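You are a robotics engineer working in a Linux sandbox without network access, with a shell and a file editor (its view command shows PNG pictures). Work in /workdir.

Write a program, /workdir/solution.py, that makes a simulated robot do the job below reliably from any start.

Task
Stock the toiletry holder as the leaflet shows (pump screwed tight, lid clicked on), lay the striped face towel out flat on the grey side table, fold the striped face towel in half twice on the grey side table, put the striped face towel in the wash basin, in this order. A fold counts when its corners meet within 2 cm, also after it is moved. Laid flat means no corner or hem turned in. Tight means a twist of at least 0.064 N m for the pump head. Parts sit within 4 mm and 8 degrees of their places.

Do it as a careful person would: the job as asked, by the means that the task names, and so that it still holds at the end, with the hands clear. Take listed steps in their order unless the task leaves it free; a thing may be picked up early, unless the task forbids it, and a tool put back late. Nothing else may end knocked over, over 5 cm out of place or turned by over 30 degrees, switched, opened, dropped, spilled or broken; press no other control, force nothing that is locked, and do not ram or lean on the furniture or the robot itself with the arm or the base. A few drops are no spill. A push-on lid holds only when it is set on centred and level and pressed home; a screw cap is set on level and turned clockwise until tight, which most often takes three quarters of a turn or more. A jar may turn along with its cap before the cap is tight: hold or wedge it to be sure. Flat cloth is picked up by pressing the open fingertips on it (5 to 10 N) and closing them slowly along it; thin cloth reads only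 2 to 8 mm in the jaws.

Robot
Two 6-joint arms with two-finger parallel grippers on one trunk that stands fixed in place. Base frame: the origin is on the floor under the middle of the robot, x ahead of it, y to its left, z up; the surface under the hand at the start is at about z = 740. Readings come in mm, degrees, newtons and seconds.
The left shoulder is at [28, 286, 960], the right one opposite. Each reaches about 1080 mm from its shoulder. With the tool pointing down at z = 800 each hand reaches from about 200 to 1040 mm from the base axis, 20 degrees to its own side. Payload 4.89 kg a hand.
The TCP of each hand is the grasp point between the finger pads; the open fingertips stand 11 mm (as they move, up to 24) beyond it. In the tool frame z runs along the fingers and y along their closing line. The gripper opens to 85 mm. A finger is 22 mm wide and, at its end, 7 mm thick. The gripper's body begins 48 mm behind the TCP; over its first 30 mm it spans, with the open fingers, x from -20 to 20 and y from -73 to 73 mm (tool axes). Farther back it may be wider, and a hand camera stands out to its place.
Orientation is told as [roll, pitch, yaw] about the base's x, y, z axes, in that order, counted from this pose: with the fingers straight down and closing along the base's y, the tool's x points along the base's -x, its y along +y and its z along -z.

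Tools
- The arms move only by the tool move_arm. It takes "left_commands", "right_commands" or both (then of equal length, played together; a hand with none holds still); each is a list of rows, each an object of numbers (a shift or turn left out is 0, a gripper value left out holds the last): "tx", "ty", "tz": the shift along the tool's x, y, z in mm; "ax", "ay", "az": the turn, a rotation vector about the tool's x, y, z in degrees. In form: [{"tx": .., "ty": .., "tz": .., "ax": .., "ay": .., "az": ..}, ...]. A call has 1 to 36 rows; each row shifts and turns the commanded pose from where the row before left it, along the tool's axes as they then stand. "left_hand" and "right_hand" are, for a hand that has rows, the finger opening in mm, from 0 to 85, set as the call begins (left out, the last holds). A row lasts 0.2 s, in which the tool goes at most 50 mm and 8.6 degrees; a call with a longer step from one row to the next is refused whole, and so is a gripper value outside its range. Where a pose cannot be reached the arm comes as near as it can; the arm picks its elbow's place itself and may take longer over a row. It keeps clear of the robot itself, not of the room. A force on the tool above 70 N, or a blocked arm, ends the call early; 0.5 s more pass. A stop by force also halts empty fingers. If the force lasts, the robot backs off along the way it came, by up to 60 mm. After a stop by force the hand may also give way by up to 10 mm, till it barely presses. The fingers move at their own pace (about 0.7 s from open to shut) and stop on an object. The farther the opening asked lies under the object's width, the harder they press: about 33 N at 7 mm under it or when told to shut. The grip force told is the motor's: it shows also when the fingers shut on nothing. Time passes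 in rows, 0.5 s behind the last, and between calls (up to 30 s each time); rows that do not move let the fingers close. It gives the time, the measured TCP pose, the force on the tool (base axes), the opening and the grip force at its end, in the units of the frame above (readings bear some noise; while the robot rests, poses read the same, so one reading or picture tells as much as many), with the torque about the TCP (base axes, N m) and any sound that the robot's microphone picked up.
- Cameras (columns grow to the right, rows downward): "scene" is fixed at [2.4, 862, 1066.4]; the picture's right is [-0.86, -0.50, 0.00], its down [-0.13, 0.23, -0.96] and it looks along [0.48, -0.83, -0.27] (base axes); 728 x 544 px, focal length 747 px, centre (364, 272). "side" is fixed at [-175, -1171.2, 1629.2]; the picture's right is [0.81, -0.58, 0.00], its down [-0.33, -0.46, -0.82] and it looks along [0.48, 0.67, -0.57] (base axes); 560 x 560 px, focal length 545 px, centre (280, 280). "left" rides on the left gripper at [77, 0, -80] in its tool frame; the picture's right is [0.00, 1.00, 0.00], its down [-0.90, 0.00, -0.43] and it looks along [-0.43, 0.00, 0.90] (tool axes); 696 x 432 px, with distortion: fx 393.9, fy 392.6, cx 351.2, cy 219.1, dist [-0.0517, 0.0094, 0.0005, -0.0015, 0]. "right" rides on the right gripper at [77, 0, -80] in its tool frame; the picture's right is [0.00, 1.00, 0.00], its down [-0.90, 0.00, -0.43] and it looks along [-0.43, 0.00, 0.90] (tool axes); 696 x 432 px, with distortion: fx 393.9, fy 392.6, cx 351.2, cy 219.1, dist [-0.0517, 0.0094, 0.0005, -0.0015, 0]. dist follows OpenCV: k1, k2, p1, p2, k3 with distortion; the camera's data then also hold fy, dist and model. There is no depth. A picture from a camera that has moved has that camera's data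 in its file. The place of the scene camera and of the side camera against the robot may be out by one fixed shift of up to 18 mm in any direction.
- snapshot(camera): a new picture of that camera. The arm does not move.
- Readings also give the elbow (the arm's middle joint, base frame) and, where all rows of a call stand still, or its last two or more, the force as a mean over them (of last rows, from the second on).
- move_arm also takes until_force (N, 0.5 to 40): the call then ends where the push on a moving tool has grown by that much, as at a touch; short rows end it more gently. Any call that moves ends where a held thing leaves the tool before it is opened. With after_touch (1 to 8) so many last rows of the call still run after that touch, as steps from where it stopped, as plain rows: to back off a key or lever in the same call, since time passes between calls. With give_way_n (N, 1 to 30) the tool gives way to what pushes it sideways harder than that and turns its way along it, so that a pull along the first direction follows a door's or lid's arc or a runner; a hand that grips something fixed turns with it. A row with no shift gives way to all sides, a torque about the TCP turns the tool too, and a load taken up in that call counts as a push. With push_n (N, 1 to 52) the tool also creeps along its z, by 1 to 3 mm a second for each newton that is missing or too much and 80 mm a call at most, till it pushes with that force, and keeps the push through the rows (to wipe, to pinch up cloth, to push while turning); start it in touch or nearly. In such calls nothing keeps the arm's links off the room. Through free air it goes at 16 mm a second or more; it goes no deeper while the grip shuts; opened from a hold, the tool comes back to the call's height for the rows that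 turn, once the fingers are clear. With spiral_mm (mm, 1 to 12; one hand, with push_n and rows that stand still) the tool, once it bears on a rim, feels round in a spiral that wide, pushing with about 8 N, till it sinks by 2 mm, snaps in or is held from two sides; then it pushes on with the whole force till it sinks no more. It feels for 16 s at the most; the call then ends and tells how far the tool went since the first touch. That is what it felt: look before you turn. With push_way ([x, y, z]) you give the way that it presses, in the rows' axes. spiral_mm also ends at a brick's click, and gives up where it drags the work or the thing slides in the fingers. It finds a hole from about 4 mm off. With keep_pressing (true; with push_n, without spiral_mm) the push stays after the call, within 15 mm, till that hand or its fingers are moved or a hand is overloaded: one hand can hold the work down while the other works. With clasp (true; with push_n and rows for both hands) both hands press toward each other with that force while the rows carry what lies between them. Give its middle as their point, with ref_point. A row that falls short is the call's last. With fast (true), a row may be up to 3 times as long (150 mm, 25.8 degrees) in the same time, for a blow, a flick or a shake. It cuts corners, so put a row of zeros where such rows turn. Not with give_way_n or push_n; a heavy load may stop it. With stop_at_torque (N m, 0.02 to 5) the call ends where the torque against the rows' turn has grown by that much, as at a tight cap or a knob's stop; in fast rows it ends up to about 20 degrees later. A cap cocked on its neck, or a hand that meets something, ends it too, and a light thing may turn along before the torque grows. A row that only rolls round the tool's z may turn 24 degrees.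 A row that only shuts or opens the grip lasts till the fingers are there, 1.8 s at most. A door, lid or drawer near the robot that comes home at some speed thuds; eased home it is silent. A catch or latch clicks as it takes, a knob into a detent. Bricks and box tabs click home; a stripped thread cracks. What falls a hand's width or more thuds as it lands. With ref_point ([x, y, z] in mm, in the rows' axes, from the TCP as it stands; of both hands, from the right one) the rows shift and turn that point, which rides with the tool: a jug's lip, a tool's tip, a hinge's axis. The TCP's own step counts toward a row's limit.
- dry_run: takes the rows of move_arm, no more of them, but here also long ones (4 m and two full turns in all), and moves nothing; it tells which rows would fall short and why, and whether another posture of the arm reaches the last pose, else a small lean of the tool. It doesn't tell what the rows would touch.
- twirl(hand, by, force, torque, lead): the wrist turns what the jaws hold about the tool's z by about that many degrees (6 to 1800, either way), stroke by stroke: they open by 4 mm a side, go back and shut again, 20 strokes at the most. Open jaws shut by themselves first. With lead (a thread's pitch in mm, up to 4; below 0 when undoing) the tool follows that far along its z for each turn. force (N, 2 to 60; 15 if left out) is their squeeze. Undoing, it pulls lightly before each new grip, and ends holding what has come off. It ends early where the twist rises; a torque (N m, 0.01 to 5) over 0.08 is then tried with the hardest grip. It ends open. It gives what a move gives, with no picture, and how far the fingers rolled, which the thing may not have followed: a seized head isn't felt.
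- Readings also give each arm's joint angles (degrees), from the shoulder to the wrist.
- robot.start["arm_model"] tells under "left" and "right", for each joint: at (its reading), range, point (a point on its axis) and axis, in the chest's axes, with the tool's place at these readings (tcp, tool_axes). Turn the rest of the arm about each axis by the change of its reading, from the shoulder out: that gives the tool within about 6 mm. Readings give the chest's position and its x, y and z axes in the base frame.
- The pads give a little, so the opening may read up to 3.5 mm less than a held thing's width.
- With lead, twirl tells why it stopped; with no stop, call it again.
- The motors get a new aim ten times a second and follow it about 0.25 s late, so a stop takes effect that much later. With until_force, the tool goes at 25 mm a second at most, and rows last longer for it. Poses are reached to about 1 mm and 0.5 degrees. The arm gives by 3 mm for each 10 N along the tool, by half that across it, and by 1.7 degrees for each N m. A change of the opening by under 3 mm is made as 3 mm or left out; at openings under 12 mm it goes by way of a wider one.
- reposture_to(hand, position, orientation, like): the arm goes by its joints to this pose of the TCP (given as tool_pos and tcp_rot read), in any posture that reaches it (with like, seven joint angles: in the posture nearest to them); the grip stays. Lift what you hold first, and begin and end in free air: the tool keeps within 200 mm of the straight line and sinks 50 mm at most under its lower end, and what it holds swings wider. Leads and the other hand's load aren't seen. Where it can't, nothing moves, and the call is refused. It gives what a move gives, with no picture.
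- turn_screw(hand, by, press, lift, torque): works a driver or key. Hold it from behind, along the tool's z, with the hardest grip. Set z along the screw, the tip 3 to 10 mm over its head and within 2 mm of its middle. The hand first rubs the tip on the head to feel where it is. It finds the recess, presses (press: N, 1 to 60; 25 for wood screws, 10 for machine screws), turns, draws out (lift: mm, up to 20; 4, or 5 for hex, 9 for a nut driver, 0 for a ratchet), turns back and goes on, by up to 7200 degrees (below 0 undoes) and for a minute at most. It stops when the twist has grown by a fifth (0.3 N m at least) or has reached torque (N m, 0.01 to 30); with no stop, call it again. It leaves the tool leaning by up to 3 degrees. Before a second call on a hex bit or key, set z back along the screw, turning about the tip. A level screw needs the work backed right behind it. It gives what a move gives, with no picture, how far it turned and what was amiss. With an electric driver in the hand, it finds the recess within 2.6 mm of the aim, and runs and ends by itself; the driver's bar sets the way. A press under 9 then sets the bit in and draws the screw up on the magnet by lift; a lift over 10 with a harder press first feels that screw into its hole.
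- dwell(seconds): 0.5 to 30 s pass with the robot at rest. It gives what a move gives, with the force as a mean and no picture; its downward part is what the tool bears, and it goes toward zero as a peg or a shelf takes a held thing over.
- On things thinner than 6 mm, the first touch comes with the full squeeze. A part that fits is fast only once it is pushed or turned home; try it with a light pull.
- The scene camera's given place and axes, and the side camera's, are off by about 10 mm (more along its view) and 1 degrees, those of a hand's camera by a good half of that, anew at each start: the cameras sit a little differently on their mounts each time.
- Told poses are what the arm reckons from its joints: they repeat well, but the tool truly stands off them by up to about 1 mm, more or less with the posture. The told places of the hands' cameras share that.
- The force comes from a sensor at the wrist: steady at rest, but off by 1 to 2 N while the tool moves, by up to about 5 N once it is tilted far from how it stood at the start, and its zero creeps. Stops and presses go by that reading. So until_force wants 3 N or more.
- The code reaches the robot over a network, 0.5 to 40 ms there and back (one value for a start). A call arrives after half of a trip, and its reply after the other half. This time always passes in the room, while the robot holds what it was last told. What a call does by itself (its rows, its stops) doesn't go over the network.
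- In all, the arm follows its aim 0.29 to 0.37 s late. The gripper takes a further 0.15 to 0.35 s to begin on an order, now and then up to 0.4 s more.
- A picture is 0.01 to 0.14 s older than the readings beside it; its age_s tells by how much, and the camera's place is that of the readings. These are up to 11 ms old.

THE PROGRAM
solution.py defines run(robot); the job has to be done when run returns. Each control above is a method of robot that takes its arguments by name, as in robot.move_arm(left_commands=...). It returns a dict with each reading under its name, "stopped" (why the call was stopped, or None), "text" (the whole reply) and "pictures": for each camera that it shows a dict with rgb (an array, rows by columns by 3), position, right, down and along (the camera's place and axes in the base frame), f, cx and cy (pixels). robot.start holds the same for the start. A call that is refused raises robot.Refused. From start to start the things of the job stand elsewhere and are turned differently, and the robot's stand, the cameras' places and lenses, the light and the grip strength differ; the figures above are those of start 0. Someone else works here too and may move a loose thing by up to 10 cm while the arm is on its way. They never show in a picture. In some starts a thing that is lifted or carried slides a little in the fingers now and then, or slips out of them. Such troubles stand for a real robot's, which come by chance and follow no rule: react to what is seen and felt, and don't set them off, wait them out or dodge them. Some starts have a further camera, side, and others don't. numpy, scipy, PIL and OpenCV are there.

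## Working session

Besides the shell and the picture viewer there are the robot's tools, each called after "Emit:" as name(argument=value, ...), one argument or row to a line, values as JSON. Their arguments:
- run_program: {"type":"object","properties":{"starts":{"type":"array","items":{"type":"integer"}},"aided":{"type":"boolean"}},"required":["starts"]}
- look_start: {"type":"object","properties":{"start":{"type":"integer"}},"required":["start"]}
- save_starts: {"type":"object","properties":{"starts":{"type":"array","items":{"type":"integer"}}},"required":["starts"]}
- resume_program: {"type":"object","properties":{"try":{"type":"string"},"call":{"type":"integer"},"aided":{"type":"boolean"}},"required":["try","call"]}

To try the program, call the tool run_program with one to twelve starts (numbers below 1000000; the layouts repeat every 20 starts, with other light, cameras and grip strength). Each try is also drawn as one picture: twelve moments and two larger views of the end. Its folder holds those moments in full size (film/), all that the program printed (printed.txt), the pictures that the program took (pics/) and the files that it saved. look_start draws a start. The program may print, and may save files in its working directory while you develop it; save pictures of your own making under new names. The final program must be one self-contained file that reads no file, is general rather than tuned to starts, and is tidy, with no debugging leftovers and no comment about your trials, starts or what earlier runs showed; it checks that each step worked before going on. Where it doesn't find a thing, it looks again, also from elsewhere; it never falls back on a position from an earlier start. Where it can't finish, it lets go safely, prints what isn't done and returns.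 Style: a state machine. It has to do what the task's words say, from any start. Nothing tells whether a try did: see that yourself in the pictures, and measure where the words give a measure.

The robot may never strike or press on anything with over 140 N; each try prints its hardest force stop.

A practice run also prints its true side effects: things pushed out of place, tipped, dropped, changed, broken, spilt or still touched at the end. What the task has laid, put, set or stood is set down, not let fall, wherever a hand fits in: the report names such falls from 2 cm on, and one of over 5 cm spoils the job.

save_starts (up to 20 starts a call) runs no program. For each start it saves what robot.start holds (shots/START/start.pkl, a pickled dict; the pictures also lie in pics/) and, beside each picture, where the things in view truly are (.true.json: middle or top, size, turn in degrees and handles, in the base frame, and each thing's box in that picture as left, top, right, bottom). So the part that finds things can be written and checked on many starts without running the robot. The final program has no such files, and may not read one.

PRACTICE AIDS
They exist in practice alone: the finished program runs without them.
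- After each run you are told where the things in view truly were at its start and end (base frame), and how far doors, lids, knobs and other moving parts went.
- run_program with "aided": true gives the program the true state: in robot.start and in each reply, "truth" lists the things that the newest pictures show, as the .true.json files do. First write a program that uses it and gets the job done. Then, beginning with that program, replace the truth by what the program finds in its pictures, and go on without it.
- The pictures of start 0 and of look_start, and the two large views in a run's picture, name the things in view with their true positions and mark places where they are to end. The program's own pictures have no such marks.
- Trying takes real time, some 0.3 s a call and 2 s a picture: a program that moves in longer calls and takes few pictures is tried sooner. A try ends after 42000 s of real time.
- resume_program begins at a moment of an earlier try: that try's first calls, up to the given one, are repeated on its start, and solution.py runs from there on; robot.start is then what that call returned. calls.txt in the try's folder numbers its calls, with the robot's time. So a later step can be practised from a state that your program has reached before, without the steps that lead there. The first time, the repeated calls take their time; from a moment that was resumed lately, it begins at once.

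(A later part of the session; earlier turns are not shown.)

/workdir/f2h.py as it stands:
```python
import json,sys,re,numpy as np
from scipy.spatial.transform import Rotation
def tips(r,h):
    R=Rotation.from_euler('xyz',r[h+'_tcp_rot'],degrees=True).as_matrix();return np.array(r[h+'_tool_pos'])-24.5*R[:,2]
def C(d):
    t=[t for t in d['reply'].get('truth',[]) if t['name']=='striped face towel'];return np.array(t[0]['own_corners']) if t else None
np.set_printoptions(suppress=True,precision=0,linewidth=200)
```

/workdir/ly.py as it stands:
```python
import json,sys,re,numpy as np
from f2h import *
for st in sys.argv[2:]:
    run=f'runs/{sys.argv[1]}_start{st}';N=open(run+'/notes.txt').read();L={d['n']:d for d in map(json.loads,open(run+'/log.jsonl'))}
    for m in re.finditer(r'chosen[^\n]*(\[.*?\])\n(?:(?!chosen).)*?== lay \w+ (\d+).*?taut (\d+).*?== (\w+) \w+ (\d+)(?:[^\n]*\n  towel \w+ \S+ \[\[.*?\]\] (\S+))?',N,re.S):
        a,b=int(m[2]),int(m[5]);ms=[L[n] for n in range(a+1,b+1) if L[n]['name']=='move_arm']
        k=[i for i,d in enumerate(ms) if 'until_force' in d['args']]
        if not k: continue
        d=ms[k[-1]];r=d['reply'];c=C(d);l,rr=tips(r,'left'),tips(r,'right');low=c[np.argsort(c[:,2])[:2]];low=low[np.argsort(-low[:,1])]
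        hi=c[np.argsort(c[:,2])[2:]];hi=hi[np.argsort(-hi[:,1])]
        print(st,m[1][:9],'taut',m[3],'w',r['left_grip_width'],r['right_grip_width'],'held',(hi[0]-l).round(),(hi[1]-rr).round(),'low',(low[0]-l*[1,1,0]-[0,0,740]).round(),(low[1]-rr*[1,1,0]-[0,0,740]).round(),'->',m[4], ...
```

Emit:
run_program(
  starts=[0,10,15,1,11,18,2,3,4,5,7,14],
  aided=true,
)

```text
start 0: the program ran to its end; ended at 209 s after 121 calls; force stops 0; side effects: wc basin was pushed out of place; picture: runs/023_start0/film.png
truly, at the start (base frame, mm): toiletry holder middle [591.0, 197.0, 763.0], turned 98.0 degrees; body wash bottle middle [424.0, 360.0, 786.0], turned 135.0 degrees; soap dish middle [434.0, 147.0, 755.0], turned -93.0 degrees; guest soap middle [347.0, 311.0, 757.0], turned -93.0 degrees; sipping beaker middle [315.0, 124.0, 781.0], turned 3.0 degrees; pump head middle [396.0, 232.0, 764.0], turned 104.0 degrees; spout lid middle [338.0, 231.0, 761.0], turned -93.0 degrees; striped face towel middle [502.0, -110.0, 763.0], its own corners [[585.0, -27.0, 743.0], [505.0, -152.0, 742.0], [535.0, -220.0, 743.0], [437.0, 30.0, 746.0]], 28% lying open; grey side table top [610.0, -120.0, 740.0], turned -90.0 degrees; basin top [445.0, -445.0, 744.0], turned -93.0 degrees; bed bath leaflet middle [828.0, -127.0, 873.0], turned -94.0 degrees; pump stand middle [438.0, 232.0, 771.0], turned -93.0 degrees; toiletry board middle [458.0, 225.0, 743.0], turned -93.0 degrees; wash basin middle [445.0, -445.0, 765.0], turned -93.0 degrees; green school t-shirt middle [778.0, 244.0, 772.0], its own corners (two of the hem, then the upper outer ends) [[699.0, 240.0, 741.0], [771.0, 248.0, 741.0], [827.0, 146.0, 741.0], [723.0, 321.0, 741.0]],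 the middle of its top edge [862.0, 221.0, 745.0], 20% lying open
truly, at the end (base frame, mm): toiletry holder middle [591.0, 197.0, 763.0], turned 98.0 degrees; body wash bottle middle [424.0, 360.0, 786.0], turned 135.0 degrees; soap dish middle [434.0, 147.0, 755.0], turned -93.0 degrees; guest soap middle [347.0, 311.0, 757.0], turned -93.0 degrees; sipping beaker middle [315.0, 124.0, 781.0], turned 3.0 degrees; pump head middle [396.0, 232.0, 764.0], turned 104.0 degrees; spout lid middle [338.0, 231.0, 761.0], turned -93.0 degrees; striped face towel middle [471.0, -552.0, 756.0], its own corners [[376.0, -480.0, 750.0], [370.0, -504.0, 747.0], [397.0, -473.0, 752.0], [378.0, -473.0, 757.0]], 26% lying open; grey side table top [610.0, -120.0, 740.0], turned -90.0 degrees; basin top [443.0, -552.0, 744.0], turned -90.0 degrees; wash basin middle [443.0, -552.0, 765.0], turned -90.0 degrees; pump stand middle [438.0, 232.0, 771.0], turned -93.0 degrees; toiletry board middle [458.0, 225.0, 743.0], turned -93.0 degrees
truly, parts that move: art kit box right side turns from 90 (shut) to 0 (open) degrees: 0 at the start, 0 to 0 on the way, 0 at the end

start 10: the program ran to its end; ended at 240 s after 142 calls; force stops 0; side effects: wc basin was pushed out of place; picture: runs/023_start10/film.png
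truly, at the start (base frame, mm): toiletry holder middle [621.0, 374.0, 763.0], turned -91.0 degrees; body wash bottle middle [503.0, 456.0, 787.0], turned -91.0 degrees; soap dish middle [500.0, 296.0, 755.0], turned -91.0 degrees; guest soap middle [379.0, 482.0, 757.0], turned -31.0 degrees; sipping beaker middle [398.0, 293.0, 781.0], turned -91.0 degrees; pump head middle [496.0, 382.0, 785.0], turned -91.0 degrees; spout lid middle [401.0, 377.0, 761.0], turned -91.0 degrees; striped face towel middle [572.0, 49.0, 765.0], its own corners [[649.0, 150.0, 743.0], [577.0, 1.0, 742.0], [601.0, -61.0, 743.0], [505.0, 197.0, 746.0]], 28% lying open; grey side table top [660.0, 30.0, 740.0], turned -90.0 degrees; basin top [553.0, -306.0, 744.0], turned -95.0 degrees; pump stand middle [501.0, 382.0, 771.0], turned -91.0 degrees; toiletry board middle [521.0, 376.0, 743.0], turned -91.0 degrees; green school t-shirt middle [828.0, 394.0, 772.0], its own corners (two of the hem, then the upper outer ends) [[749.0, 390.0, 741.0], [821.0, 398.0, 741.0], [877.0, 296.0, 741.0], [773.0, 471.0, 741.0]], the middle of its top edge [912.0, 371.0, 745.0], 20% lying open; bed bath leaflet middle [855.0, 39.0, 873.0], turned -96.0 degrees; wash basin middle [553.0, -306.0, 765.0], turned -95.0 degrees; spiral notebook middle [845.0, 700.0, 783.0], turned -180.0 degrees
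truly, at the end (base frame, mm): toiletry holder middle [621.0, 374.0, 763.0], turned -91.0 degrees; body wash bottle middle [503.0, 456.0, 787.0], turned -91.0 degrees; soap dish middle [500.0, 296.0, 755.0], turned -91.0 degrees; guest soap middle [379.0, 482.0, 757.0], turned -31.0 degrees; sipping beaker middle [398.0, 293.0, 781.0], turned -91.0 degrees; pump head middle [496.0, 382.0, 785.0], turned -91.0 degrees; spout lid middle [401.0, 377.0, 761.0], turned -91.0 degrees; striped face towel middle [583.0, -398.0, 756.0], its own corners [[489.0, -332.0, 754.0], [478.0, -336.0, 747.0], [532.0, -290.0, 751.0], [487.0, -341.0, 760.0]], 29% lying open; grey side table top [660.0, 30.0, 740.0], turned -90.0 degrees; basin top [548.0, -381.0, 744.0], turned -90.0 degrees; wash basin middle [548.0, -381.0, 765.0], turned -90.0 degrees; pump stand middle [501.0, 382.0, 771.0], turned -91.0 degrees; toiletry board middle [521.0, 376.0, 743.0], turned -91.0 degrees; pile board middle [760.0, -280.0, 528.0], turned -90.0 degrees

start 15: the program ran to its end; ended at 192 s after 117 calls; force stops 0; side effects: wc basin was pushed out of place; picture: runs/023_start15/film.png
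truly, at the start (base frame, mm): toiletry holder middle [601.0, 291.0, 763.0], turned -79.0 degrees; body wash bottle middle [487.0, 361.0, 787.0], turned -120.0 degrees; soap dish middle [440.0, 195.0, 755.0], turned -90.0 degrees; guest soap middle [307.0, 362.0, 757.0], turned -137.0 degrees; sipping beaker middle [338.0, 190.0, 781.0], turned -90.0 degrees; pump head middle [464.0, 296.0, 764.0], turned 125.0 degrees; spout lid middle [325.0, 271.0, 761.0], turned 46.0 degrees; striped face towel middle [474.0, -57.0, 764.0], its own corners [[549.0, 40.0, 743.0], [476.0, -102.0, 742.0], [510.0, -164.0, 747.0], [411.0, 80.0, 746.0]], 27% lying open; grey side table top [610.0, -70.0, 740.0], turned -90.0 degrees; basin top [528.0, -429.0, 744.0], turned -94.0 degrees; bed bath leaflet middle [810.0, -76.0, 873.0], turned -84.0 degrees; pump stand middle [440.0, 281.0, 771.0], turned -90.0 degrees; toiletry board middle [460.0, 275.0, 743.0], turned -90.0 degrees; green school t-shirt middle [778.0, 294.0, 772.0], its own corners (two of the hem, then the upper outer ends) [[699.0, 290.0, 741.0], [771.0, 298.0, 741.0], [827.0, 196.0, 741.0], [723.0, 371.0, 741.0]], the middle of its top edge [862.0, 271.0, 745.0], 20% lying open; wash basin middle [528.0, -429.0, 765.0], turned -94.0 degrees; spiral notebook middle [795.0, 600.0, 783.0], turned -180.0 degrees
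truly, at the end (base frame, mm): toiletry holder middle [601.0, 291.0, 763.0], turned -79.0 degrees; body wash bottle middle [487.0, 361.0, 787.0], turned -120.0 degrees; soap dish middle [440.0, 195.0, 755.0], turned -90.0 degrees; guest soap middle [307.0, 362.0, 757.0], turned -137.0 degrees; sipping beaker middle [338.0, 190.0, 781.0], turned -90.0 degrees; pump head middle [464.0, 296.0, 764.0], turned 125.0 degrees; spout lid middle [325.0, 271.0, 761.0], turned 46.0 degrees; striped face towel middle [485.0, -103.0, 743.0], its own corners [[356.0, 109.0, 746.0], [348.0, -298.0, 752.0], [617.0, -316.0, 743.0], [622.0, 103.0, 743.0]], 97% lying open; grey side table top [610.0, -70.0, 740.0], turned -90.0 degrees; basin top [425.0, -164.0, 749.0], turned 31.0 degrees; wash basin middle [425.0, -164.0, 770.0], turned 31.0 degrees; bed bath leaflet middle [821.0, -52.0, 873.0], turned -80.0 degrees; pump stand middle [440.0, 281.0, 771.0], turned -90.0 degrees; toiletry board middle [460.0, 275.0, 743.0], turned -90.0 degrees; green school t-shirt middle [778.0, 294.0, 772.0], its own corners (two of the hem, then the upper outer ends) [[699.0, 290.0, 741.0], [771.0, 298.0, 741.0], [827.0, 196.0, 741.0], [723.0, 371.0, 741.0]], the middle of its top edge [862.0, 271.0, 745.0], 20% lying open

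start 1: the program ran to its end; ended at 195 s after 121 calls; force stops 0; side effects: wc basin was pushed out of place; picture: runs/023_start1/film.png
truly, at the start (base frame, mm): toiletry holder middle [510.0, 225.0, 763.0], turned -90.0 degrees; body wash bottle middle [370.0, 323.0, 787.0], turned 42.0 degrees; soap dish middle [390.0, 145.0, 755.0], turned -90.0 degrees; guest soap middle [287.0, 339.0, 757.0], turned -54.0 degrees; sipping beaker middle [260.0, 106.0, 781.0], turned 82.0 degrees; pump head middle [415.0, 254.0, 764.0], turned 8.0 degrees; spout lid middle [290.0, 224.0, 761.0], turned -90.0 degrees; striped face towel middle [466.0, -134.0, 765.0], its own corners [[530.0, -21.0, 743.0], [462.0, -179.0, 742.0], [507.0, -246.0, 743.0], [373.0, -8.0, 746.0]], 28% lying open; grey side table top [560.0, -120.0, 740.0], turned -90.0 degrees; basin top [471.0, -450.0, 744.0], turned -84.0 degrees; green school t-shirt middle [728.0, 245.0, 772.0], its own corners (two of the hem, then the upper outer ends) [[649.0, 240.0, 741.0], [721.0, 248.0, 741.0], [777.0, 146.0, 741.0], [673.0, 322.0, 741.0]], the middle of its top edge [812.0, 222.0, 745.0], 20% lying open; wash basin middle [471.0, -450.0, 765.0], turned -84.0 degrees; bed bath leaflet middle [784.0, -130.0, 873.0], turned -87.0 degrees; spiral notebook middle [745.0, 550.0, 783.0], turned -180.0 degrees; pump stand middle [390.0, 231.0, 771.0], turned -90.0 degrees; toiletry board middle [410.0, 225.0, 743.0], turned -90.0 degrees
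truly, at the end (base frame, mm): toiletry holder middle [510.0, 225.0, 763.0], turned -90.0 degrees; body wash bottle middle [370.0, 323.0, 787.0], turned 42.0 degrees; soap dish middle [390.0, 145.0, 755.0], turned -90.0 degrees; guest soap middle [287.0, 339.0, 757.0], turned -54.0 degrees; sipping beaker middle [260.0, 106.0, 781.0], turned 82.0 degrees; pump head middle [415.0, 254.0, 764.0], turned 8.0 degrees; spout lid middle [290.0, 224.0, 761.0], turned -90.0 degrees; striped face towel middle [496.0, -535.0, 756.0], its own corners [[393.0, -475.0, 758.0], [396.0, -474.0, 752.0], [406.0, -461.0, 749.0], [406.0, -462.0, 760.0]], 27% lying open; grey side table top [560.0, -120.0, 740.0], turned -90.0 degrees; basin top [478.0, -527.0, 744.0], turned -90.0 degrees; wash basin middle [478.0, -527.0, 765.0], turned -90.0 degrees; pump stand middle [390.0, 231.0, 771.0], turned -90.0 degrees; toiletry board middle [410.0, 225.0, 743.0], turned -90.0 degrees; folded green t-shirt middle [560.0, -434.0, 562.0], turned -89.0 degrees; folded green t-shirt middle [570.0, -430.0, 541.0], turned -91.0 degrees; green school t-shirt middle [728.0, 245.0, 772.0], its own corners (two of the hem, then the upper outer ends) [[649.0, 240.0, 741.0], [721.0, 248.0, 741.0], [777.0, 146.0, 741.0], [673.0, 322.0, 741.0]], the middle of its top edge [812.0, 222.0, 745.0], 20% lying open

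start 11: the program ran to its end; ended at 213 s after 131 calls; force stops 0; side effects: wc basin was pushed out of place; picture: runs/023_start11/film.png
truly, at the start (base frame, mm): toiletry holder middle [539.0, 253.0, 762.0], turned 76.0 degrees; body wash bottle middle [426.0, 420.0, 787.0], turned 72.0 degrees; soap dish middle [386.0, 249.0, 755.0], turned -92.0 degrees; guest soap middle [266.0, 419.0, 757.0], turned 142.0 degrees; sipping beaker middle [534.0, 433.0, 781.0], turned 37.0 degrees; pump head middle [417.0, 313.0, 758.0], turned -48.0 degrees; spout lid middle [318.0, 324.0, 761.0], turned 167.0 degrees; striped face towel middle [466.0, -34.0, 765.0], its own corners [[530.0, 79.0, 743.0], [462.0, -80.0, 742.0], [507.0, -146.0, 743.0], [373.0, 92.0, 746.0]], 28% lying open; grey side table top [560.0, -20.0, 740.0], turned -90.0 degrees; basin top [405.0, -347.0, 744.0], turned -91.0 degrees; bed bath leaflet middle [773.0, -10.0, 873.0], turned -93.0 degrees; pump stand middle [388.0, 335.0, 771.0], turned -92.0 degrees; toiletry board middle [408.0, 328.0, 743.0], turned -92.0 degrees; wash basin middle [405.0, -347.0, 765.0], turned -91.0 degrees; green school t-shirt middle [728.0, 344.0, 772.0], its own corners (two of the hem, then the upper outer ends) [[649.0, 340.0, 741.0], [721.0, 348.0, 741.0], [777.0, 246.0, 741.0], [673.0, 421.0, 741.0]], the middle of its top edge [812.0, 321.0, 745.0], 20% lying open
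truly, at the end (base frame, mm): toiletry holder middle [539.0, 253.0, 762.0], turned 76.0 degrees; body wash bottle middle [426.0, 420.0, 787.0], turned 72.0 degrees; soap dish middle [386.0, 249.0, 755.0], turned -92.0 degrees; guest soap middle [266.0, 419.0, 757.0], turned 142.0 degrees; sipping beaker middle [534.0, 433.0, 781.0], turned 37.0 degrees; pump head middle [417.0, 313.0, 758.0], turned -48.0 degrees; spout lid middle [318.0, 324.0, 761.0], turned 167.0 degrees; striped face towel middle [389.0, -451.0, 756.0], its own corners [[491.0, -503.0, 757.0], [497.0, -507.0, 751.0], [475.0, -535.0, 756.0], [478.0, -517.0, 759.0]], 28% lying open; grey side table top [560.0, -20.0, 740.0], turned -90.0 degrees; basin top [404.0, -461.0, 744.0], turned -90.0 degrees; wash basin middle [404.0, -461.0, 765.0], turned -90.0 degrees; pump stand middle [388.0, 335.0, 771.0], turned -92.0 degrees; toiletry board middle [408.0, 328.0, 743.0], turned -92.0 degrees; folded green t-shirt middle [560.0, -335.0, 562.0], turned -89.0 degrees; green school t-shirt middle [728.0, 344.0, 772.0], its own corners (two of the hem, then the upper outer ends) [[649.0, 340.0, 741.0], [721.0, 348.0, 741.0], [777.0, 246.0, 741.0], [673.0, 421.0, 741.0]], the middle of its top edge [812.0, 321.0, 745.0], 20% lying open; folded green t-shirt middle [570.0, -331.0, 541.0], turned -91.0 degrees
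spread the towel is not where it was

start 18: the program ran to its end; ended at 194 s after 121 calls; force stops 0; side effects: wc basin was pushed out of place; picture: runs/023_start18/film.png
truly, at the start (base frame, mm): toiletry holder middle [522.0, 301.0, 763.0], turned 93.0 degrees; body wash bottle middle [375.0, 364.0, 787.0], turned 100.0 degrees; soap dish middle [390.0, 195.0, 755.0], turned -90.0 degrees; guest soap middle [242.0, 393.0, 755.0], turned 176.0 degrees; sipping beaker middle [257.0, 175.0, 781.0], turned -40.0 degrees; pump head middle [437.0, 276.0, 758.0], turned -35.0 degrees; spout lid middle [262.0, 273.0, 761.0], turned 89.0 degrees; striped face towel middle [471.0, -70.0, 765.0], its own corners [[541.0, 36.0, 743.0], [467.0, -121.0, 742.0], [503.0, -185.0, 743.0], [387.0, 59.0, 746.0]], 28% lying open; grey side table top [560.0, -70.0, 740.0], turned -90.0 degrees; basin top [426.0, -418.0, 744.0], turned -98.0 degrees; green school t-shirt middle [728.0, 294.0, 772.0], its own corners (two of the hem, then the upper outer ends) [[649.0, 290.0, 741.0], [721.0, 298.0, 741.0], [777.0, 196.0, 741.0], [673.0, 371.0, 741.0]], the middle of its top edge [812.0, 271.0, 745.0], 20% lying open; toiletry board middle [410.0, 275.0, 743.0], turned -90.0 degrees; pump stand middle [390.0, 281.0, 771.0], turned -90.0 degrees; bed bath leaflet middle [749.0, -47.0, 873.0], turned -86.0 degrees; wash basin middle [426.0, -418.0, 765.0], turned -98.0 degrees; spiral notebook middle [745.0, 600.0, 783.0], turned -180.0 degrees
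truly, at the end (base frame, mm): toiletry holder middle [522.0, 301.0, 763.0], turned 93.0 degrees; body wash bottle middle [375.0, 364.0, 787.0], turned 100.0 degrees; soap dish middle [390.0, 195.0, 755.0], turned -90.0 degrees; guest soap middle [242.0, 393.0, 755.0], turned 176.0 degrees; sipping beaker middle [257.0, 175.0, 781.0], turned -40.0 degrees; pump head middle [437.0, 276.0, 758.0], turned -35.0 degrees; spout lid middle [262.0, 273.0, 761.0], turned 89.0 degrees; striped face towel middle [391.0, -477.0, 757.0], its own corners [[498.0, -528.0, 753.0], [492.0, -545.0, 752.0], [472.0, -549.0, 751.0], [482.0, -546.0, 759.0]], 26% lying open; grey side table top [560.0, -70.0, 740.0], turned -90.0 degrees; basin top [419.0, -484.0, 744.0], turned -92.0 degrees; wash basin middle [419.0, -484.0, 765.0], turned -92.0 degrees; pump stand middle [390.0, 281.0, 771.0], turned -90.0 degrees; toiletry board middle [410.0, 275.0, 743.0], turned -90.0 degrees; folded green t-shirt middle [560.0, -385.0, 562.0], turned -89.0 degrees; folded green t-shirt middle [570.0, -381.0, 541.0], turned -91.0 degrees; green school t-shirt middle [728.0, 294.0, 772.0], its own corners (two of the hem, then the upper outer ends) [[649.0, 290.0, 741.0], [721.0, 298.0, 741.0], [777.0, 196.0, 741.0], [673.0, 371.0, 741.0]], the middle of its top edge [812.0, 271.0, 745.0], 20% lying open
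truly, parts that move: art kit box back wall turns from 90 (shut) to 0 (open) degrees: -0 at the start, -0 to -0 on the way, -0 at the end; art kit box lid turns from 90 (shut) to 0 (open) degrees: 0 at the start, 0 to 0 on the way, 0 at the end

start 2: the program ran to its end; ended at 204 s after 124 calls; force stops 0; side effects: none; picture: runs/023_start2/film.png
truly, at the start (base frame, mm): toiletry holder middle [570.0, 323.0, 763.0], turned -95.0 degrees; body wash bottle middle [471.0, 436.0, 787.0], turned -109.0 degrees; soap dish middle [444.0, 253.0, 755.0], turned -95.0 degrees; guest soap middle [299.0, 435.0, 755.0], turned -22.0 degrees; sipping beaker middle [320.0, 240.0, 781.0], turned -166.0 degrees; pump head middle [437.0, 318.0, 765.0], turned -29.0 degrees; spout lid middle [316.0, 326.0, 761.0], turned -112.0 degrees; striped face towel middle [499.0, -30.0, 765.0], its own corners [[581.0, 46.0, 743.0], [495.0, -81.0, 742.0], [531.0, -145.0, 743.0], [419.0, 98.0, 746.0]], 28% lying open; grey side table top [610.0, -20.0, 740.0], turned -90.0 degrees; basin top [490.0, -395.0, 744.0], turned -90.0 degrees; pump stand middle [451.0, 339.0, 771.0], turned -95.0 degrees; toiletry board middle [470.0, 331.0, 743.0], turned -95.0 degrees; bed bath leaflet middle [775.0, -18.0, 873.0], turned -85.0 degrees; wash basin middle [490.0, -395.0, 765.0], turned -90.0 degrees; green school t-shirt middle [778.0, 344.0, 772.0], its own corners (two of the hem, then the upper outer ends) [[699.0, 340.0, 741.0], [771.0, 348.0, 741.0], [827.0, 246.0, 741.0], [723.0, 421.0, 741.0]], the middle of its top edge [862.0, 321.0, 745.0], 20% lying open
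truly, at the end (base frame, mm): toiletry holder middle [570.0, 323.0, 763.0], turned -95.0 degrees; body wash bottle middle [471.0, 436.0, 787.0], turned -109.0 degrees; soap dish middle [444.0, 253.0, 755.0], turned -95.0 degrees; guest soap middle [299.0, 435.0, 755.0], turned -22.0 degrees; sipping beaker middle [320.0, 240.0, 781.0], turned -166.0 degrees; pump head middle [437.0, 318.0, 765.0], turned -29.0 degrees; spout lid middle [316.0, 326.0, 761.0], turned -112.0 degrees; striped face towel middle [461.0, -433.0, 757.0], its own corners [[573.0, -486.0, 757.0], [552.0, -494.0, 760.0], [549.0, -501.0, 748.0], [557.0, -503.0, 763.0]], 26% lying open; grey side table top [610.0, -20.0, 740.0], turned -90.0 degrees; basin top [490.0, -434.0, 744.0], turned -90.0 degrees; wash basin middle [490.0, -434.0, 765.0], turned -90.0 degrees; pump stand middle [451.0, 339.0, 771.0], turned -95.0 degrees; toiletry board middle [470.0, 331.0, 743.0], turned -95.0 degrees; folded green t-shirt middle [620.0, -331.0, 541.0], turned -91.0 degrees
truly, parts that move: art kit box back wall turns from 90 (shut) to 0 (open) degrees: -0 at the start, -0 to -0 on the way, -0 at the end

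start 3: the program ran to its end; ended at 233 s after 144 calls; force stops 0; side effects: wc basin was pushed out of place; picture: runs/023_start3/film.png
truly, at the start (base frame, mm): toiletry holder middle [656.0, 205.0, 761.0], turned -93.0 degrees; body wash bottle middle [495.0, 388.0, 787.0], turned -75.0 degrees; soap dish middle [512.0, 211.0, 755.0], turned 76.0 degrees; guest soap middle [357.0, 162.0, 757.0], turned -19.0 degrees; sipping beaker middle [623.0, 374.0, 781.0], turned -122.0 degrees; pump head middle [520.0, 305.0, 758.0], turned -162.0 degrees; spout lid middle [354.0, 286.0, 761.0], turned 141.0 degrees; striped face towel middle [568.0, -63.0, 765.0], its own corners [[642.0, 39.0, 743.0], [569.0, -107.0, 742.0], [618.0, -165.0, 746.0], [507.0, 82.0, 746.0]], 28% lying open; grey side table top [660.0, -70.0, 740.0], turned -90.0 degrees; basin top [511.0, -422.0, 744.0], turned -89.0 degrees; bed bath leaflet middle [861.0, -42.0, 873.0], turned -93.0 degrees; pump stand middle [488.0, 289.0, 771.0], turned -91.0 degrees; toiletry board middle [508.0, 283.0, 743.0], turned -91.0 degrees; green school t-shirt middle [828.0, 295.0, 772.0], its own corners (two of the hem, then the upper outer ends) [[749.0, 290.0, 741.0], [821.0, 298.0, 741.0], [877.0, 196.0, 741.0], [773.0, 372.0, 741.0]], the middle of its top edge [912.0, 272.0, 745.0], 20% lying open; wash basin middle [511.0, -422.0, 765.0], turned -89.0 degrees
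truly, at the end (base frame, mm): toiletry holder middle [656.0, 205.0, 761.0], turned -93.0 degrees; body wash bottle middle [495.0, 388.0, 787.0], turned -75.0 degrees; soap dish middle [512.0, 211.0, 755.0], turned 76.0 degrees; guest soap middle [357.0, 162.0, 757.0], turned -19.0 degrees; sipping beaker middle [623.0, 374.0, 781.0], turned -122.0 degrees; pump head middle [520.0, 305.0, 758.0], turned -162.0 degrees; spout lid middle [354.0, 286.0, 761.0], turned 141.0 degrees; striped face towel middle [543.0, -530.0, 757.0], its own corners [[441.0, -475.0, 756.0], [454.0, -473.0, 753.0], [446.0, -444.0, 753.0], [455.0, -468.0, 763.0]], 28% lying open; grey side table top [660.0, -70.0, 740.0], turned -90.0 degrees; basin top [512.0, -511.0, 744.0], turned -90.0 degrees; wash basin middle [512.0, -511.0, 765.0], turned -90.0 degrees; pump stand middle [488.0, 289.0, 771.0], turned -91.0 degrees; toiletry board middle [508.0, 283.0, 743.0], turned -91.0 degrees; folded green t-shirt middle [660.0, -384.0, 562.0], turned -89.0 degrees; folded green t-shirt middle [670.0, -380.0, 541.0], turned -91.0 degrees
truly, parts that move: art kit box lid turns from 90 (shut) to 0 (open) degrees: 0 at the start, 0 to 0 on the way, 0 at the end; art kit box back wall turns from 90 (shut) to 0 (open) degrees: -0 at the start, -0 to -0 on the way, -0 at the end

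start 4: the program ran to its end; ended at 181 s after 117 calls; force stops 0; side effects: wc basin was pushed out of place; wc towel is still touched; picture: runs/023_start4/film.png
truly, at the start (base frame, mm): toiletry holder middle [652.0, 243.0, 763.0], turned 85.0 degrees; body wash bottle middle [565.0, 426.0, 783.0], turned 87.0 degrees; soap dish middle [540.0, 195.0, 755.0], turned -90.0 degrees; guest soap middle [461.0, 386.0, 757.0], turned 12.0 degrees; sipping beaker middle [438.0, 190.0, 781.0], turned -90.0 degrees; pump head middle [517.0, 294.0, 764.0], turned -123.0 degrees; spout lid middle [421.0, 293.0, 761.0], turned 155.0 degrees; striped face towel middle [600.0, -91.0, 764.0], its own corners [[670.0, 15.0, 743.0], [599.0, -142.0, 742.0], [642.0, -201.0, 743.0], [509.0, 37.0, 746.0]], 28% lying open; grey side table top [710.0, -70.0, 740.0], turned -90.0 degrees; basin top [639.0, -430.0, 744.0], turned -85.0 degrees; green school t-shirt middle [878.0, 294.0, 772.0], its own corners (two of the hem, then the upper outer ends) [[799.0, 290.0, 741.0], [871.0, 298.0, 741.0], [927.0, 196.0, 741.0], [823.0, 371.0, 741.0]], the middle of its top edge [962.0, 271.0, 745.0], 20% lying open; pump stand middle [540.0, 281.0, 771.0], turned -90.0 degrees; toiletry board middle [560.0, 275.0, 743.0], turned -90.0 degrees; spiral notebook middle [895.0, 600.0, 783.0], turned -180.0 degrees; bed bath leaflet middle [909.0, -73.0, 873.0], turned -88.0 degrees; wash basin middle [639.0, -430.0, 765.0], turned -85.0 degrees
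truly, at the end (base frame, mm): toiletry holder middle [652.0, 243.0, 763.0], turned 85.0 degrees; body wash bottle middle [565.0, 426.0, 783.0], turned 87.0 degrees; soap dish middle [540.0, 195.0, 755.0], turned -90.0 degrees; guest soap middle [461.0, 386.0, 757.0], turned 12.0 degrees; sipping beaker middle [438.0, 190.0, 781.0], turned -90.0 degrees; pump head middle [517.0, 294.0, 764.0], turned -123.0 degrees; spout lid middle [421.0, 293.0, 761.0], turned 155.0 degrees; striped face towel middle [563.0, -142.0, 754.0], its own corners [[509.0, -247.0, 750.0], [500.0, -238.0, 749.0], [488.0, -219.0, 748.0], [502.0, -233.0, 759.0]], 24% lying open; grey side table top [710.0, -70.0, 740.0], turned -90.0 degrees; basin top [643.0, -502.0, 744.0], turned -90.0 degrees; bed bath leaflet middle [909.0, -73.0, 873.0], turned -88.0 degrees; pump stand middle [540.0, 281.0, 771.0], turned -90.0 degrees; toiletry board middle [560.0, 275.0, 743.0], turned -90.0 degrees; wash basin middle [643.0, -502.0, 765.0], turned -90.0 degrees
stow the crease was missed

start 5: the program ran to its end; ended at 79 s after 52 calls; force stops 0; side effects: wc basin was pushed out of place; picture: runs/023_start5/film.png
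truly, at the start (base frame, mm): toiletry holder middle [614.0, 356.0, 763.0], turned 101.0 degrees; body wash bottle middle [505.0, 463.0, 787.0], turned -63.0 degrees; soap dish middle [490.0, 295.0, 755.0], turned -90.0 degrees; guest soap middle [426.0, 485.0, 757.0], turned 171.0 degrees; sipping beaker middle [388.0, 290.0, 781.0], turned -90.0 degrees; pump head middle [484.0, 381.0, 785.0], turned -90.0 degrees; spout lid middle [402.0, 372.0, 761.0], turned -90.0 degrees; striped face towel middle [544.0, 32.0, 765.0], its own corners [[618.0, 129.0, 743.0], [541.0, -15.0, 742.0], [577.0, -83.0, 743.0], [463.0, 169.0, 746.0]], 28% lying open; grey side table top [660.0, 30.0, 740.0], turned -90.0 degrees; basin top [512.0, -315.0, 744.0], turned -79.0 degrees; pump stand middle [490.0, 381.0, 771.0], turned -90.0 degrees; toiletry board middle [510.0, 375.0, 743.0], turned -90.0 degrees; wash basin middle [512.0, -315.0, 765.0], turned -79.0 degrees; bed bath leaflet middle [890.0, 25.0, 873.0], turned -92.0 degrees; green school t-shirt middle [828.0, 394.0, 772.0], its own corners (two of the hem, then the upper outer ends) [[749.0, 390.0, 741.0], [821.0, 398.0, 741.0], [877.0, 296.0, 741.0], [773.0, 471.0, 741.0]], the middle of its top edge [912.0, 371.0, 745.0], 20% lying open
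truly, at the end (base frame, mm): toiletry holder middle [614.0, 356.0, 763.0], turned 101.0 degrees; body wash bottle middle [505.0, 463.0, 787.0], turned -63.0 degrees; soap dish middle [490.0, 295.0, 755.0], turned -90.0 degrees; guest soap middle [426.0, 485.0, 757.0], turned 171.0 degrees; sipping beaker middle [388.0, 290.0, 781.0], turned -90.0 degrees; pump head middle [484.0, 381.0, 785.0], turned -90.0 degrees; spout lid middle [402.0, 372.0, 761.0], turned -90.0 degrees; striped face towel middle [541.0, 26.0, 761.0], its own corners [[621.0, 129.0, 743.0], [539.0, -7.0, 742.0], [574.0, -99.0, 743.0], [461.0, 170.0, 752.0]], 32% lying open; grey side table top [660.0, 30.0, 740.0], turned -90.0 degrees; basin top [521.0, -394.0, 744.0], turned -86.0 degrees; bed bath leaflet middle [890.0, 25.0, 873.0], turned -92.0 degrees; pump stand middle [490.0, 381.0, 771.0], turned -90.0 degrees; wash basin middle [521.0, -394.0, 765.0], turned -86.0 degrees; toiletry board middle [510.0, 375.0, 743.0], turned -90.0 degrees
spread a corner was missed
spread TypeError("can't multiply sequence by non-int of type 'numpy.bool'")

start 7: the program ran to its end; ended at 191 s after 120 calls; force stops 0; side effects: wc basin was pushed out of place; picture: runs/023_start7/film.png
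truly, at the start (base frame, mm): toiletry holder middle [603.0, 314.0, 762.0], turned 83.0 degrees; body wash bottle middle [478.0, 372.0, 787.0], turned -170.0 degrees; soap dish middle [490.0, 195.0, 755.0], turned -90.0 degrees; guest soap middle [378.0, 392.0, 757.0], turned -84.0 degrees; sipping beaker middle [337.0, 178.0, 779.0], turned 29.0 degrees; pump head middle [464.0, 285.0, 765.0], turned 145.0 degrees; spout lid middle [402.0, 275.0, 761.0], turned -176.0 degrees; striped face towel middle [532.0, -88.0, 765.0], its own corners [[589.0, 22.0, 743.0], [528.0, -136.0, 742.0], [576.0, -199.0, 743.0], [443.0, 38.0, 746.0]], 28% lying open; grey side table top [660.0, -70.0, 740.0], turned -90.0 degrees; basin top [563.0, -417.0, 744.0], turned -95.0 degrees; green school t-shirt middle [828.0, 294.0, 772.0], its own corners (two of the hem, then the upper outer ends) [[749.0, 290.0, 741.0], [821.0, 298.0, 741.0], [877.0, 196.0, 741.0], [773.0, 371.0, 741.0]], the middle of its top edge [912.0, 271.0, 745.0], 20% lying open; pump stand middle [490.0, 281.0, 771.0], turned -90.0 degrees; toiletry board middle [510.0, 275.0, 743.0], turned -90.0 degrees; spiral notebook middle [845.0, 600.0, 783.0], turned -180.0 degrees; wash basin middle [563.0, -417.0, 765.0], turned -95.0 degrees; bed bath leaflet middle [879.0, -57.0, 873.0], turned -89.0 degrees
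truly, at the end (base frame, mm): toiletry holder middle [603.0, 314.0, 762.0], turned 83.0 degrees; body wash bottle middle [478.0, 372.0, 787.0], turned -170.0 degrees; soap dish middle [490.0, 195.0, 755.0], turned -90.0 degrees; guest soap middle [378.0, 392.0, 757.0], turned -84.0 degrees; sipping beaker middle [337.0, 178.0, 779.0], turned 29.0 degrees; pump head middle [464.0, 285.0, 765.0], turned 145.0 degrees; spout lid middle [402.0, 275.0, 761.0], turned -176.0 degrees; striped face towel middle [484.0, -85.0, 749.0], its own corners [[327.0, -50.0, 743.0], [639.0, -274.0, 743.0], [429.0, -251.0, 746.0], [424.0, 150.0, 756.0]], 55% lying open; grey side table top [660.0, -70.0, 740.0], turned -90.0 degrees; basin top [557.0, -477.0, 744.0], turned -90.0 degrees; pump stand middle [490.0, 281.0, 771.0], turned -90.0 degrees; toiletry board middle [510.0, 275.0, 743.0], turned -90.0 degrees; wash basin middle [557.0, -477.0, 765.0], turned -90.0 degrees; bed bath leaflet middle [879.0, -57.0, 873.0], turned -89.0 degrees

start 14: the program ran to its end; ended at 76 s after 52 calls; force stops 0; side effects: wc basin was pushed out of place; picture: runs/023_start14/film.png
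truly, at the start (base frame, mm): toiletry holder middle [683.0, 307.0, 762.0], turned 74.0 degrees; body wash bottle middle [575.0, 476.0, 787.0], turned 5.0 degrees; soap dish middle [523.0, 303.0, 755.0], turned 11.0 degrees; guest soap middle [458.0, 478.0, 757.0], turned -93.0 degrees; sipping beaker middle [417.0, 265.0, 781.0], turned -90.0 degrees; pump head middle [564.0, 443.0, 767.0], turned 73.0 degrees; spout lid middle [416.0, 384.0, 761.0], turned 121.0 degrees; striped face towel middle [595.0, 9.0, 765.0], its own corners [[658.0, 120.0, 743.0], [591.0, -39.0, 742.0], [633.0, -103.0, 743.0], [502.0, 137.0, 746.0]], 28% lying open; grey side table top [710.0, 30.0, 740.0], turned -90.0 degrees; basin top [571.0, -324.0, 744.0], turned -93.0 degrees; pump stand middle [540.0, 381.0, 771.0], turned -90.0 degrees; bed bath leaflet middle [919.0, 28.0, 873.0], turned -89.0 degrees; wash basin middle [571.0, -324.0, 765.0], turned -93.0 degrees; toiletry board middle [560.0, 375.0, 743.0], turned -90.0 degrees
truly, at the end (base frame, mm): toiletry holder middle [683.0, 307.0, 762.0], turned 74.0 degrees; body wash bottle middle [575.0, 476.0, 787.0], turned 5.0 degrees; soap dish middle [523.0, 303.0, 755.0], turned 11.0 degrees; guest soap middle [458.0, 478.0, 757.0], turned -93.0 degrees; sipping beaker middle [417.0, 265.0, 781.0], turned -90.0 degrees; pump head middle [564.0, 443.0, 767.0], turned 73.0 degrees; spout lid middle [416.0, 384.0, 761.0], turned 121.0 degrees; striped face towel middle [592.0, 7.0, 763.0], its own corners [[658.0, 121.0, 743.0], [590.0, -35.0, 742.0], [634.0, -112.0, 743.0], [500.0, 141.0, 752.0]], 31% lying open; grey side table top [710.0, 30.0, 740.0], turned -90.0 degrees; basin top [567.0, -410.0, 744.0], turned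 -90.0 degrees; bed bath leaflet middle [919.0, 28.0, 873.0], turned -89.0 degrees; wash basin middle [567.0, -410.0, 765.0], turned -90.0 degrees; pump stand middle [540.0, 381.0, 771.0], turned -90.0 degrees; toiletry board middle [560.0, 375.0, 743.0], turned -90.0 degrees
spread a corner was missed
spread TypeError("can't multiply sequence by non-int of type 'numpy.bool'")
```

```bash
cd /workdir && export OMP_NUM_THREADS=1 OPENBLAS_NUM_THREADS=1 && python ly.py 023 0 10 15 1 11 18 2 3 4 5 7 14; for s in 0 10 15 1 11 18 2 3 4 5 7 14; do echo "--- $s"; grep -E ">>|!!" runs/023_start$s/notes.txt; done
```

```text
0 [] taut 382 w 2.3 2.9 held [-0. -0.  7.] [  4.  22. -14.] low [20. 21. 26.] [19. -0. 20.] -> spread 9.3
10 [] taut 354 w 2.4 2.4 held [-4. -5.  8.] [ 29. -10.  -9.] low [15.  2. 26.] [-56.   9.  38.] -> spread 56.5
10 [] taut 398 w 2.4 2.4 held [-2. -3. 11.] [-1.  2.  4.] low [26. 11. 24.] [19. -0. 23.] -> spread 7.0
15 [] taut 430 w 2.3 4.1 held [-1. -2. 12.] [-60.  60. -97.] low [  -2. -117.   75.] [-17. -40. 176.] -> spread 107.0
15 [] taut 421 w 2.3 4.3 held [ 2.  2. 10.] [ -2. -66. -60.] low [  23. -134.   77.] [-58.  53. 177.] -> spread 125.5
15 [] taut 402 w 2.3 4.9 held [2. 0. 6.] [ 5. -0. 22.] low [-195.   77.    8.] [-93. 169.   4.] -> spread 142.5
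1 [] taut 379 w 2.4 2.8 held [-1.  0.  8.] [ 3. -3. -2.] low [18. 16. 25.] [  5. -16.  25.] -> spread 7.6
11 [] taut 383 w 2.3 3.6 held [0. 0. 9.] [ 1. -2.  1.] low [15. 13. 25.] [  3. -14.  33.] -> spread 12.3
18 [] taut 389 w 2.4 3.6 held [-1. -1.  7.] [-2.  2.  2.] low [17. 13. 26.] [ 16. -12.  31.] -> spread 8.0
2 [] taut 417 w 2.2 2.2 held [-0. -1.  9.] [ 0. -0.  3.] low [11. 21. 26.] [-7. 27. 12.] -> spread 7.2
3 [] taut 388 w 2.4 2.4 held [-1. -2. 10.] [  8.  21. -11.] low [19. 23. 23.] [-9.  1. 14.] -> spread 10.2
3 [] taut 391 w 2.7 2.7 held [-0. -0. 13.] [-2.  3. 16.] low [34.  4. 28.] [ 29. -17.  40.] -> spread 4.8
4 [] taut 391 w 2.9 2.3 held [-2. -4.  9.] [ 1. -3.  0.] low [18.  4. 27.] [ -5. -17.  37.] -> spread 7.5
7 [] taut 428 w 2.4 4.9 held [-2. -2.  9.] [ 23.  38. -42.] low [  33. -183.  115.] [ 6. 95. 70.] -> spread 141.3
--- 0
  >> lay (638,35,3) (622,-376,17) (355,-374,11) (361,32,8) spread 497
  >> fold_long (373,24,14) (369,-380,8) (364,-374,7) (379,37,8) spread 417
  >> fold_short (360,-360,15) (369,-366,6) (363,-359,3) (363,-359,20) spread 11
  >> stow (397,-311,12) (410,-316,3) (382,-291,8) (395,-311,18) spread 38
  >> stow (376,-480,10) (370,-504,7) (397,-473,12) (378,-473,17) spread 41
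--- 10
  >> lay (680,181,3) (612,-192,12) (432,-208,3) (404,184,10) spread 461
  >> lay (682,220,3) (679,-197,11) (407,-197,10) (406,211,11) spread 500
  >> fold_long (420,201,16) (430,-201,14) (422,-196,8) (423,214,11) spread 415
  >> fold_short (417,-181,15) (430,-188,8) (422,-183,5) (420,-178,21) spread 15
  >> stow (465,-142,12) (464,-149,3) (431,-114,9) (469,-140,18) spread 48
  >> stow (489,-332,14) (478,-336,7) (532,-290,11) (487,-341,20) spread 71
--- 15
  >> lay (667,164,34) (580,-143,3) (612,-240,3) (660,27,271) spread 408
  >> trail (502,88,3) (577,-187,3) (448,-160,3) (392,107,7) spread 347
  >> lay (583,18,3) (436,-349,13) (352,-205,4) (311,73,5) spread 440
  >> lay (587,9,3) (446,-370,20) (357,-178,4) (324,93,3) spread 479
  >> lay (356,109,6) (348,-298,12) (617,-316,3) (622,103,3) spread 499
--- 1
  >> lay (593,61,3) (582,-352,4) (316,-347,14) (316,55,10) spread 493
  >> fold_long (330,49,15) (331,-355,22) (323,-351,12) (330,57,9) spread 412
  >> fold_short (328,-346,15) (325,-342,10) (321,-338,6) (323,-335,19) spread 12
  >> stow (356,-305,13) (353,-301,9) (344,-291,5) (344,-290,18) spread 19
  >> stow (393,-475,18) (396,-474,12) (406,-461,9) (406,-462,20) spread 19
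--- 11
  >> lay (591,105,3) (580,-306,4) (311,-301,17) (315,105,9) spread 493
!! the towel is not where it was
  >> fold_long (329,93,17) (328,-309,19) (322,-301,15) (328,105,9) spread 414
  >> fold_short (326,-295,16) (324,-294,10) (319,-288,7) (322,-288,19) spread 10
  >> stow (360,-256,16) (359,-261,10) (341,-248,10) (352,-243,20) spread 22
  >> stow (491,-503,17) (497,-507,11) (475,-535,16) (478,-517,19) spread 36
--- 18
  >> lay (582,104,3) (565,-311,4) (296,-300,15) (306,105,11) spread 495
  >> fold_long (319,100,15) (312,-310,18) (309,-304,9) (319,105,10) spread 415
  >> fold_short (313,-303,14) (309,-296,11) (308,-290,5) (311,-291,21) spread 14
  >> stow (351,-256,8) (338,-251,8) (334,-225,5) (339,-244,17) spread 35
  >> stow (498,-528,13) (492,-545,12) (472,-549,11) (482,-546,19) spread 33
--- 2
  >> lay (609,165,3) (590,-250,4) (322,-244,15) (331,165,8) spread 500
  >> fold_long (346,161,14) (335,-250,17) (330,-245,13) (346,166,8) spread 416
  >> fold_short (332,-238,16) (335,-235,10) (329,-231,7) (327,-226,21) spread 13
  >> stow (369,-202,12) (363,-196,11) (361,-190,5) (355,-188,17) spread 20
  >> stow (573,-486,17) (552,-494,20) (549,-501,8) (557,-503,23) spread 28
--- 3
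  >> lay (687,60,3) (666,-353,8) (400,-347,16) (410,57,10) spread 498
  >> lay (676,61,3) (670,-355,8) (401,-350,11) (402,55,12) spread 495
  >> fold_long (415,52,16) (418,-358,19) (414,-352,10) (414,56,10) spread 414
  >> fold_short (417,-352,13) (414,-344,9) (413,-338,3) (413,-340,20) spread 15
  >> stow (473,-307,14) (466,-287,15) (449,-292,10) (465,-294,21) spread 28
  >> stow (441,-475,16) (454,-473,13) (446,-444,13) (455,-468,23) spread 31
--- 4
  >> lay (736,84,3) (722,-331,4) (455,-324,11) (461,82,11) spread 495
  >> fold_long (472,76,14) (472,-335,22) (464,-323,10) (475,84,9) spread 419
  >> fold_short (467,-325,15) (470,-324,9) (466,-314,5) (466,-316,21) spread 11
  >> stow (506,-268,10) (498,-258,9) (485,-238,7) (499,-254,19) spread 37
!! the crease was missed
--- 5
!! a corner was missed
--- 7
  >> lay (778,110,32) (552,-87,3) (580,-109,42) (740,26,289) spread 300
  >> trail (476,-28,3) (604,-184,3) (557,-277,9) (452,107,8) spread 398
  >> lay (599,-57,3) (481,-271,8) (633,-199,3) (364,82,15) spread 389
  >> lay (344,-122,3) (670,-285,9) (413,-272,6) (438,129,8) spread 475
  >> lay (327,-50,3) (639,-274,3) (429,-251,6) (424,150,16) spread 475
--- 14
!! a corner was missed
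```

```bash
cd /workdir && cat runs/023_start5/notes.txt | tail -40; cat runs/023_start14/notes.txt | tail -32
```

```text
== map_table None 0 0.0
  find holder 0.53
  find beaker 0.56
  find soap 0.77
  find lid 0.59
  find dish 0.56
  find bottle 0.69
  find pump 0.45
mapped 8 []
== map_towel bottle 18 19.0
  basin [ 513.08 -315.25  740.97] 11.284450927250136 0.39817740478744196
  room [559.    -4.75 740.  ] -76.83412717105108 -76.83412717105108
  pushed None [ 0.3  0.7 -0.1]
== spread bottle 34 53.2
  towel True 32216.5 [[461.1, 170.5], [419.7, 85.8], [576.2, -82.6], [620.3, 131.2]] 166.3
  tips [(578.0, -81.0, 114, False), (620.0, 131.0, -130, True), (461.0, 170.0, -64, True), (422.0, 85.0, 0, False)]
  chosen {'left': (461.0, 170.0, 26), 'right': (578.0, -81.0, -141)} []
  hover left [1.3 0.4]
  hover right [-1.1 -3. ]
  pinched [(2.8, [1.1, -2.0, -0.8]), (0.0, [0.3, 0.4, 1.2])]
  let go [(2.8, [466.3, 163.1, 766.0], [0.5, -1.2, 7.9]), (0.0, [573.7, -72.7, 766.7], [-1.3, -0.5, 6.1])]
!! a corner was missed
== spread bottle 47 74.3
  towel True 36812.5 [[460.2, 172.2], [465.9, -65.4], [579.7, -99.6], [622.8, 131.9]] 145.0
  tips [(576.0, -96.0, 116, False), (623.0, 132.0, -134, True), (460.0, 172.0, -66, True)]
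Traceback (most recent call last):
  File "solution.py", line 2062, in loop
    old=state;state=getattr(job,state)()
                    ~~~~~~~~~~~~~~~~~~^^
  File "solution.py", line 1843, in spread
    tips, pinches = self.choose_tips(towel)
                    ~~~~~~~~~~~~~~~~^^^^^^^
  File "solution.py", line 1831, in choose_tips
    pinches = {hand: self.tip_pinch(hand, tip, towel.area < 45000) for hand, tip in choice.items()}
                     ~~~~~~~~~~~~~~^^^^^^^^^^^^^^^^^^^^^^^^^^^^^^^
  File "solution.py", line 1806, in tip_pinch
    for half_turn, (pinch, twist, closing) in itertools.product((0, 180), [(P['athwart'], 0, 90)] * (tries % 3 == 2) + ways):
                                                                          ~~~~~~~~~~~~~~~~~~~~~~~~^~~~~~~~~~~~~~~~~~
TypeError: can't multiply sequence by non-int of type 'numpy.bool'

mapped 8 []
== map_towel bottle 18 20.0
  basin [ 572.74 -324.85  740.79] -2.958635449418104 0.3824484400622489
  room [604.   -45.49 740.  ] -119.38749837756131 -85.15371358178396
  pushed None [-0.4  0.5  0.3]
== spread bottle 34 53.0
  towel True 31434.0 [[499.0, 138.0], [518.8, -62.8], [631.3, -104.6], [658.9, 122.0]] 157.8
  tips [(632.0, -103.0, 119, False), (659.0, 122.0, -123, True), (499.0, 138.0, -55, True)]
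  chosen {'left': (499.0, 138.0, 35), 'right': (632.0, -103.0, -151)} []
  hover left [1.5 0.2]
  hover right [-2.3 -0. ]
  pinched [(2.4, [1.1, -0.3, -1.0]), (0.0, [-1.3, 1.4, -2.1])]
  let go [(2.4, [505.3, 132.6, 765.8], [1.2, -0.1, 7.8]), (0.0, [625.5, -96.3, 766.6], [-0.6, -1.7, 7.7])]
!! a corner was missed
== spread bottle 47 71.1
  towel True 35491.0 [[495.5, 143.6], [522.9, -82.8], [636.5, -113.0], [659.1, 123.2]] 147.4
  tips [(635.0, -112.0, 119, False), (659.0, 123.0, -122, True), (496.0, 144.0, -59, True), (468.0, 54.0, -4, False)]
Traceback (most recent call last):
  File "solution.py", line 2062, in loop
    old=state;state=getattr(job,state)()
                    ~~~~~~~~~~~~~~~~~~^^
  File "solution.py", line 1843, in spread
    tips, pinches = self.choose_tips(towel)
                    ~~~~~~~~~~~~~~~~^^^^^^^
  File "solution.py", line 1831, in choose_tips
    pinches = {hand: self.tip_pinch(hand, tip, towel.area < 45000) for hand, tip in choice.items()}
                     ~~~~~~~~~~~~~~^^^^^^^^^^^^^^^^^^^^^^^^^^^^^^^
  File "solution.py", line 1806, in tip_pinch
    for half_turn, (pinch, twist, closing) in itertools.product((0, 180), [(P['athwart'], 0, 90)] * (tries % 3 == 2) + ways):
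                                                                          ~~~~~~~~~~~~~~~~~~~~~~~~^~~~~~~~~~~~~~~~~~
TypeError: can't multiply sequence by non-int of type 'numpy.bool'
```

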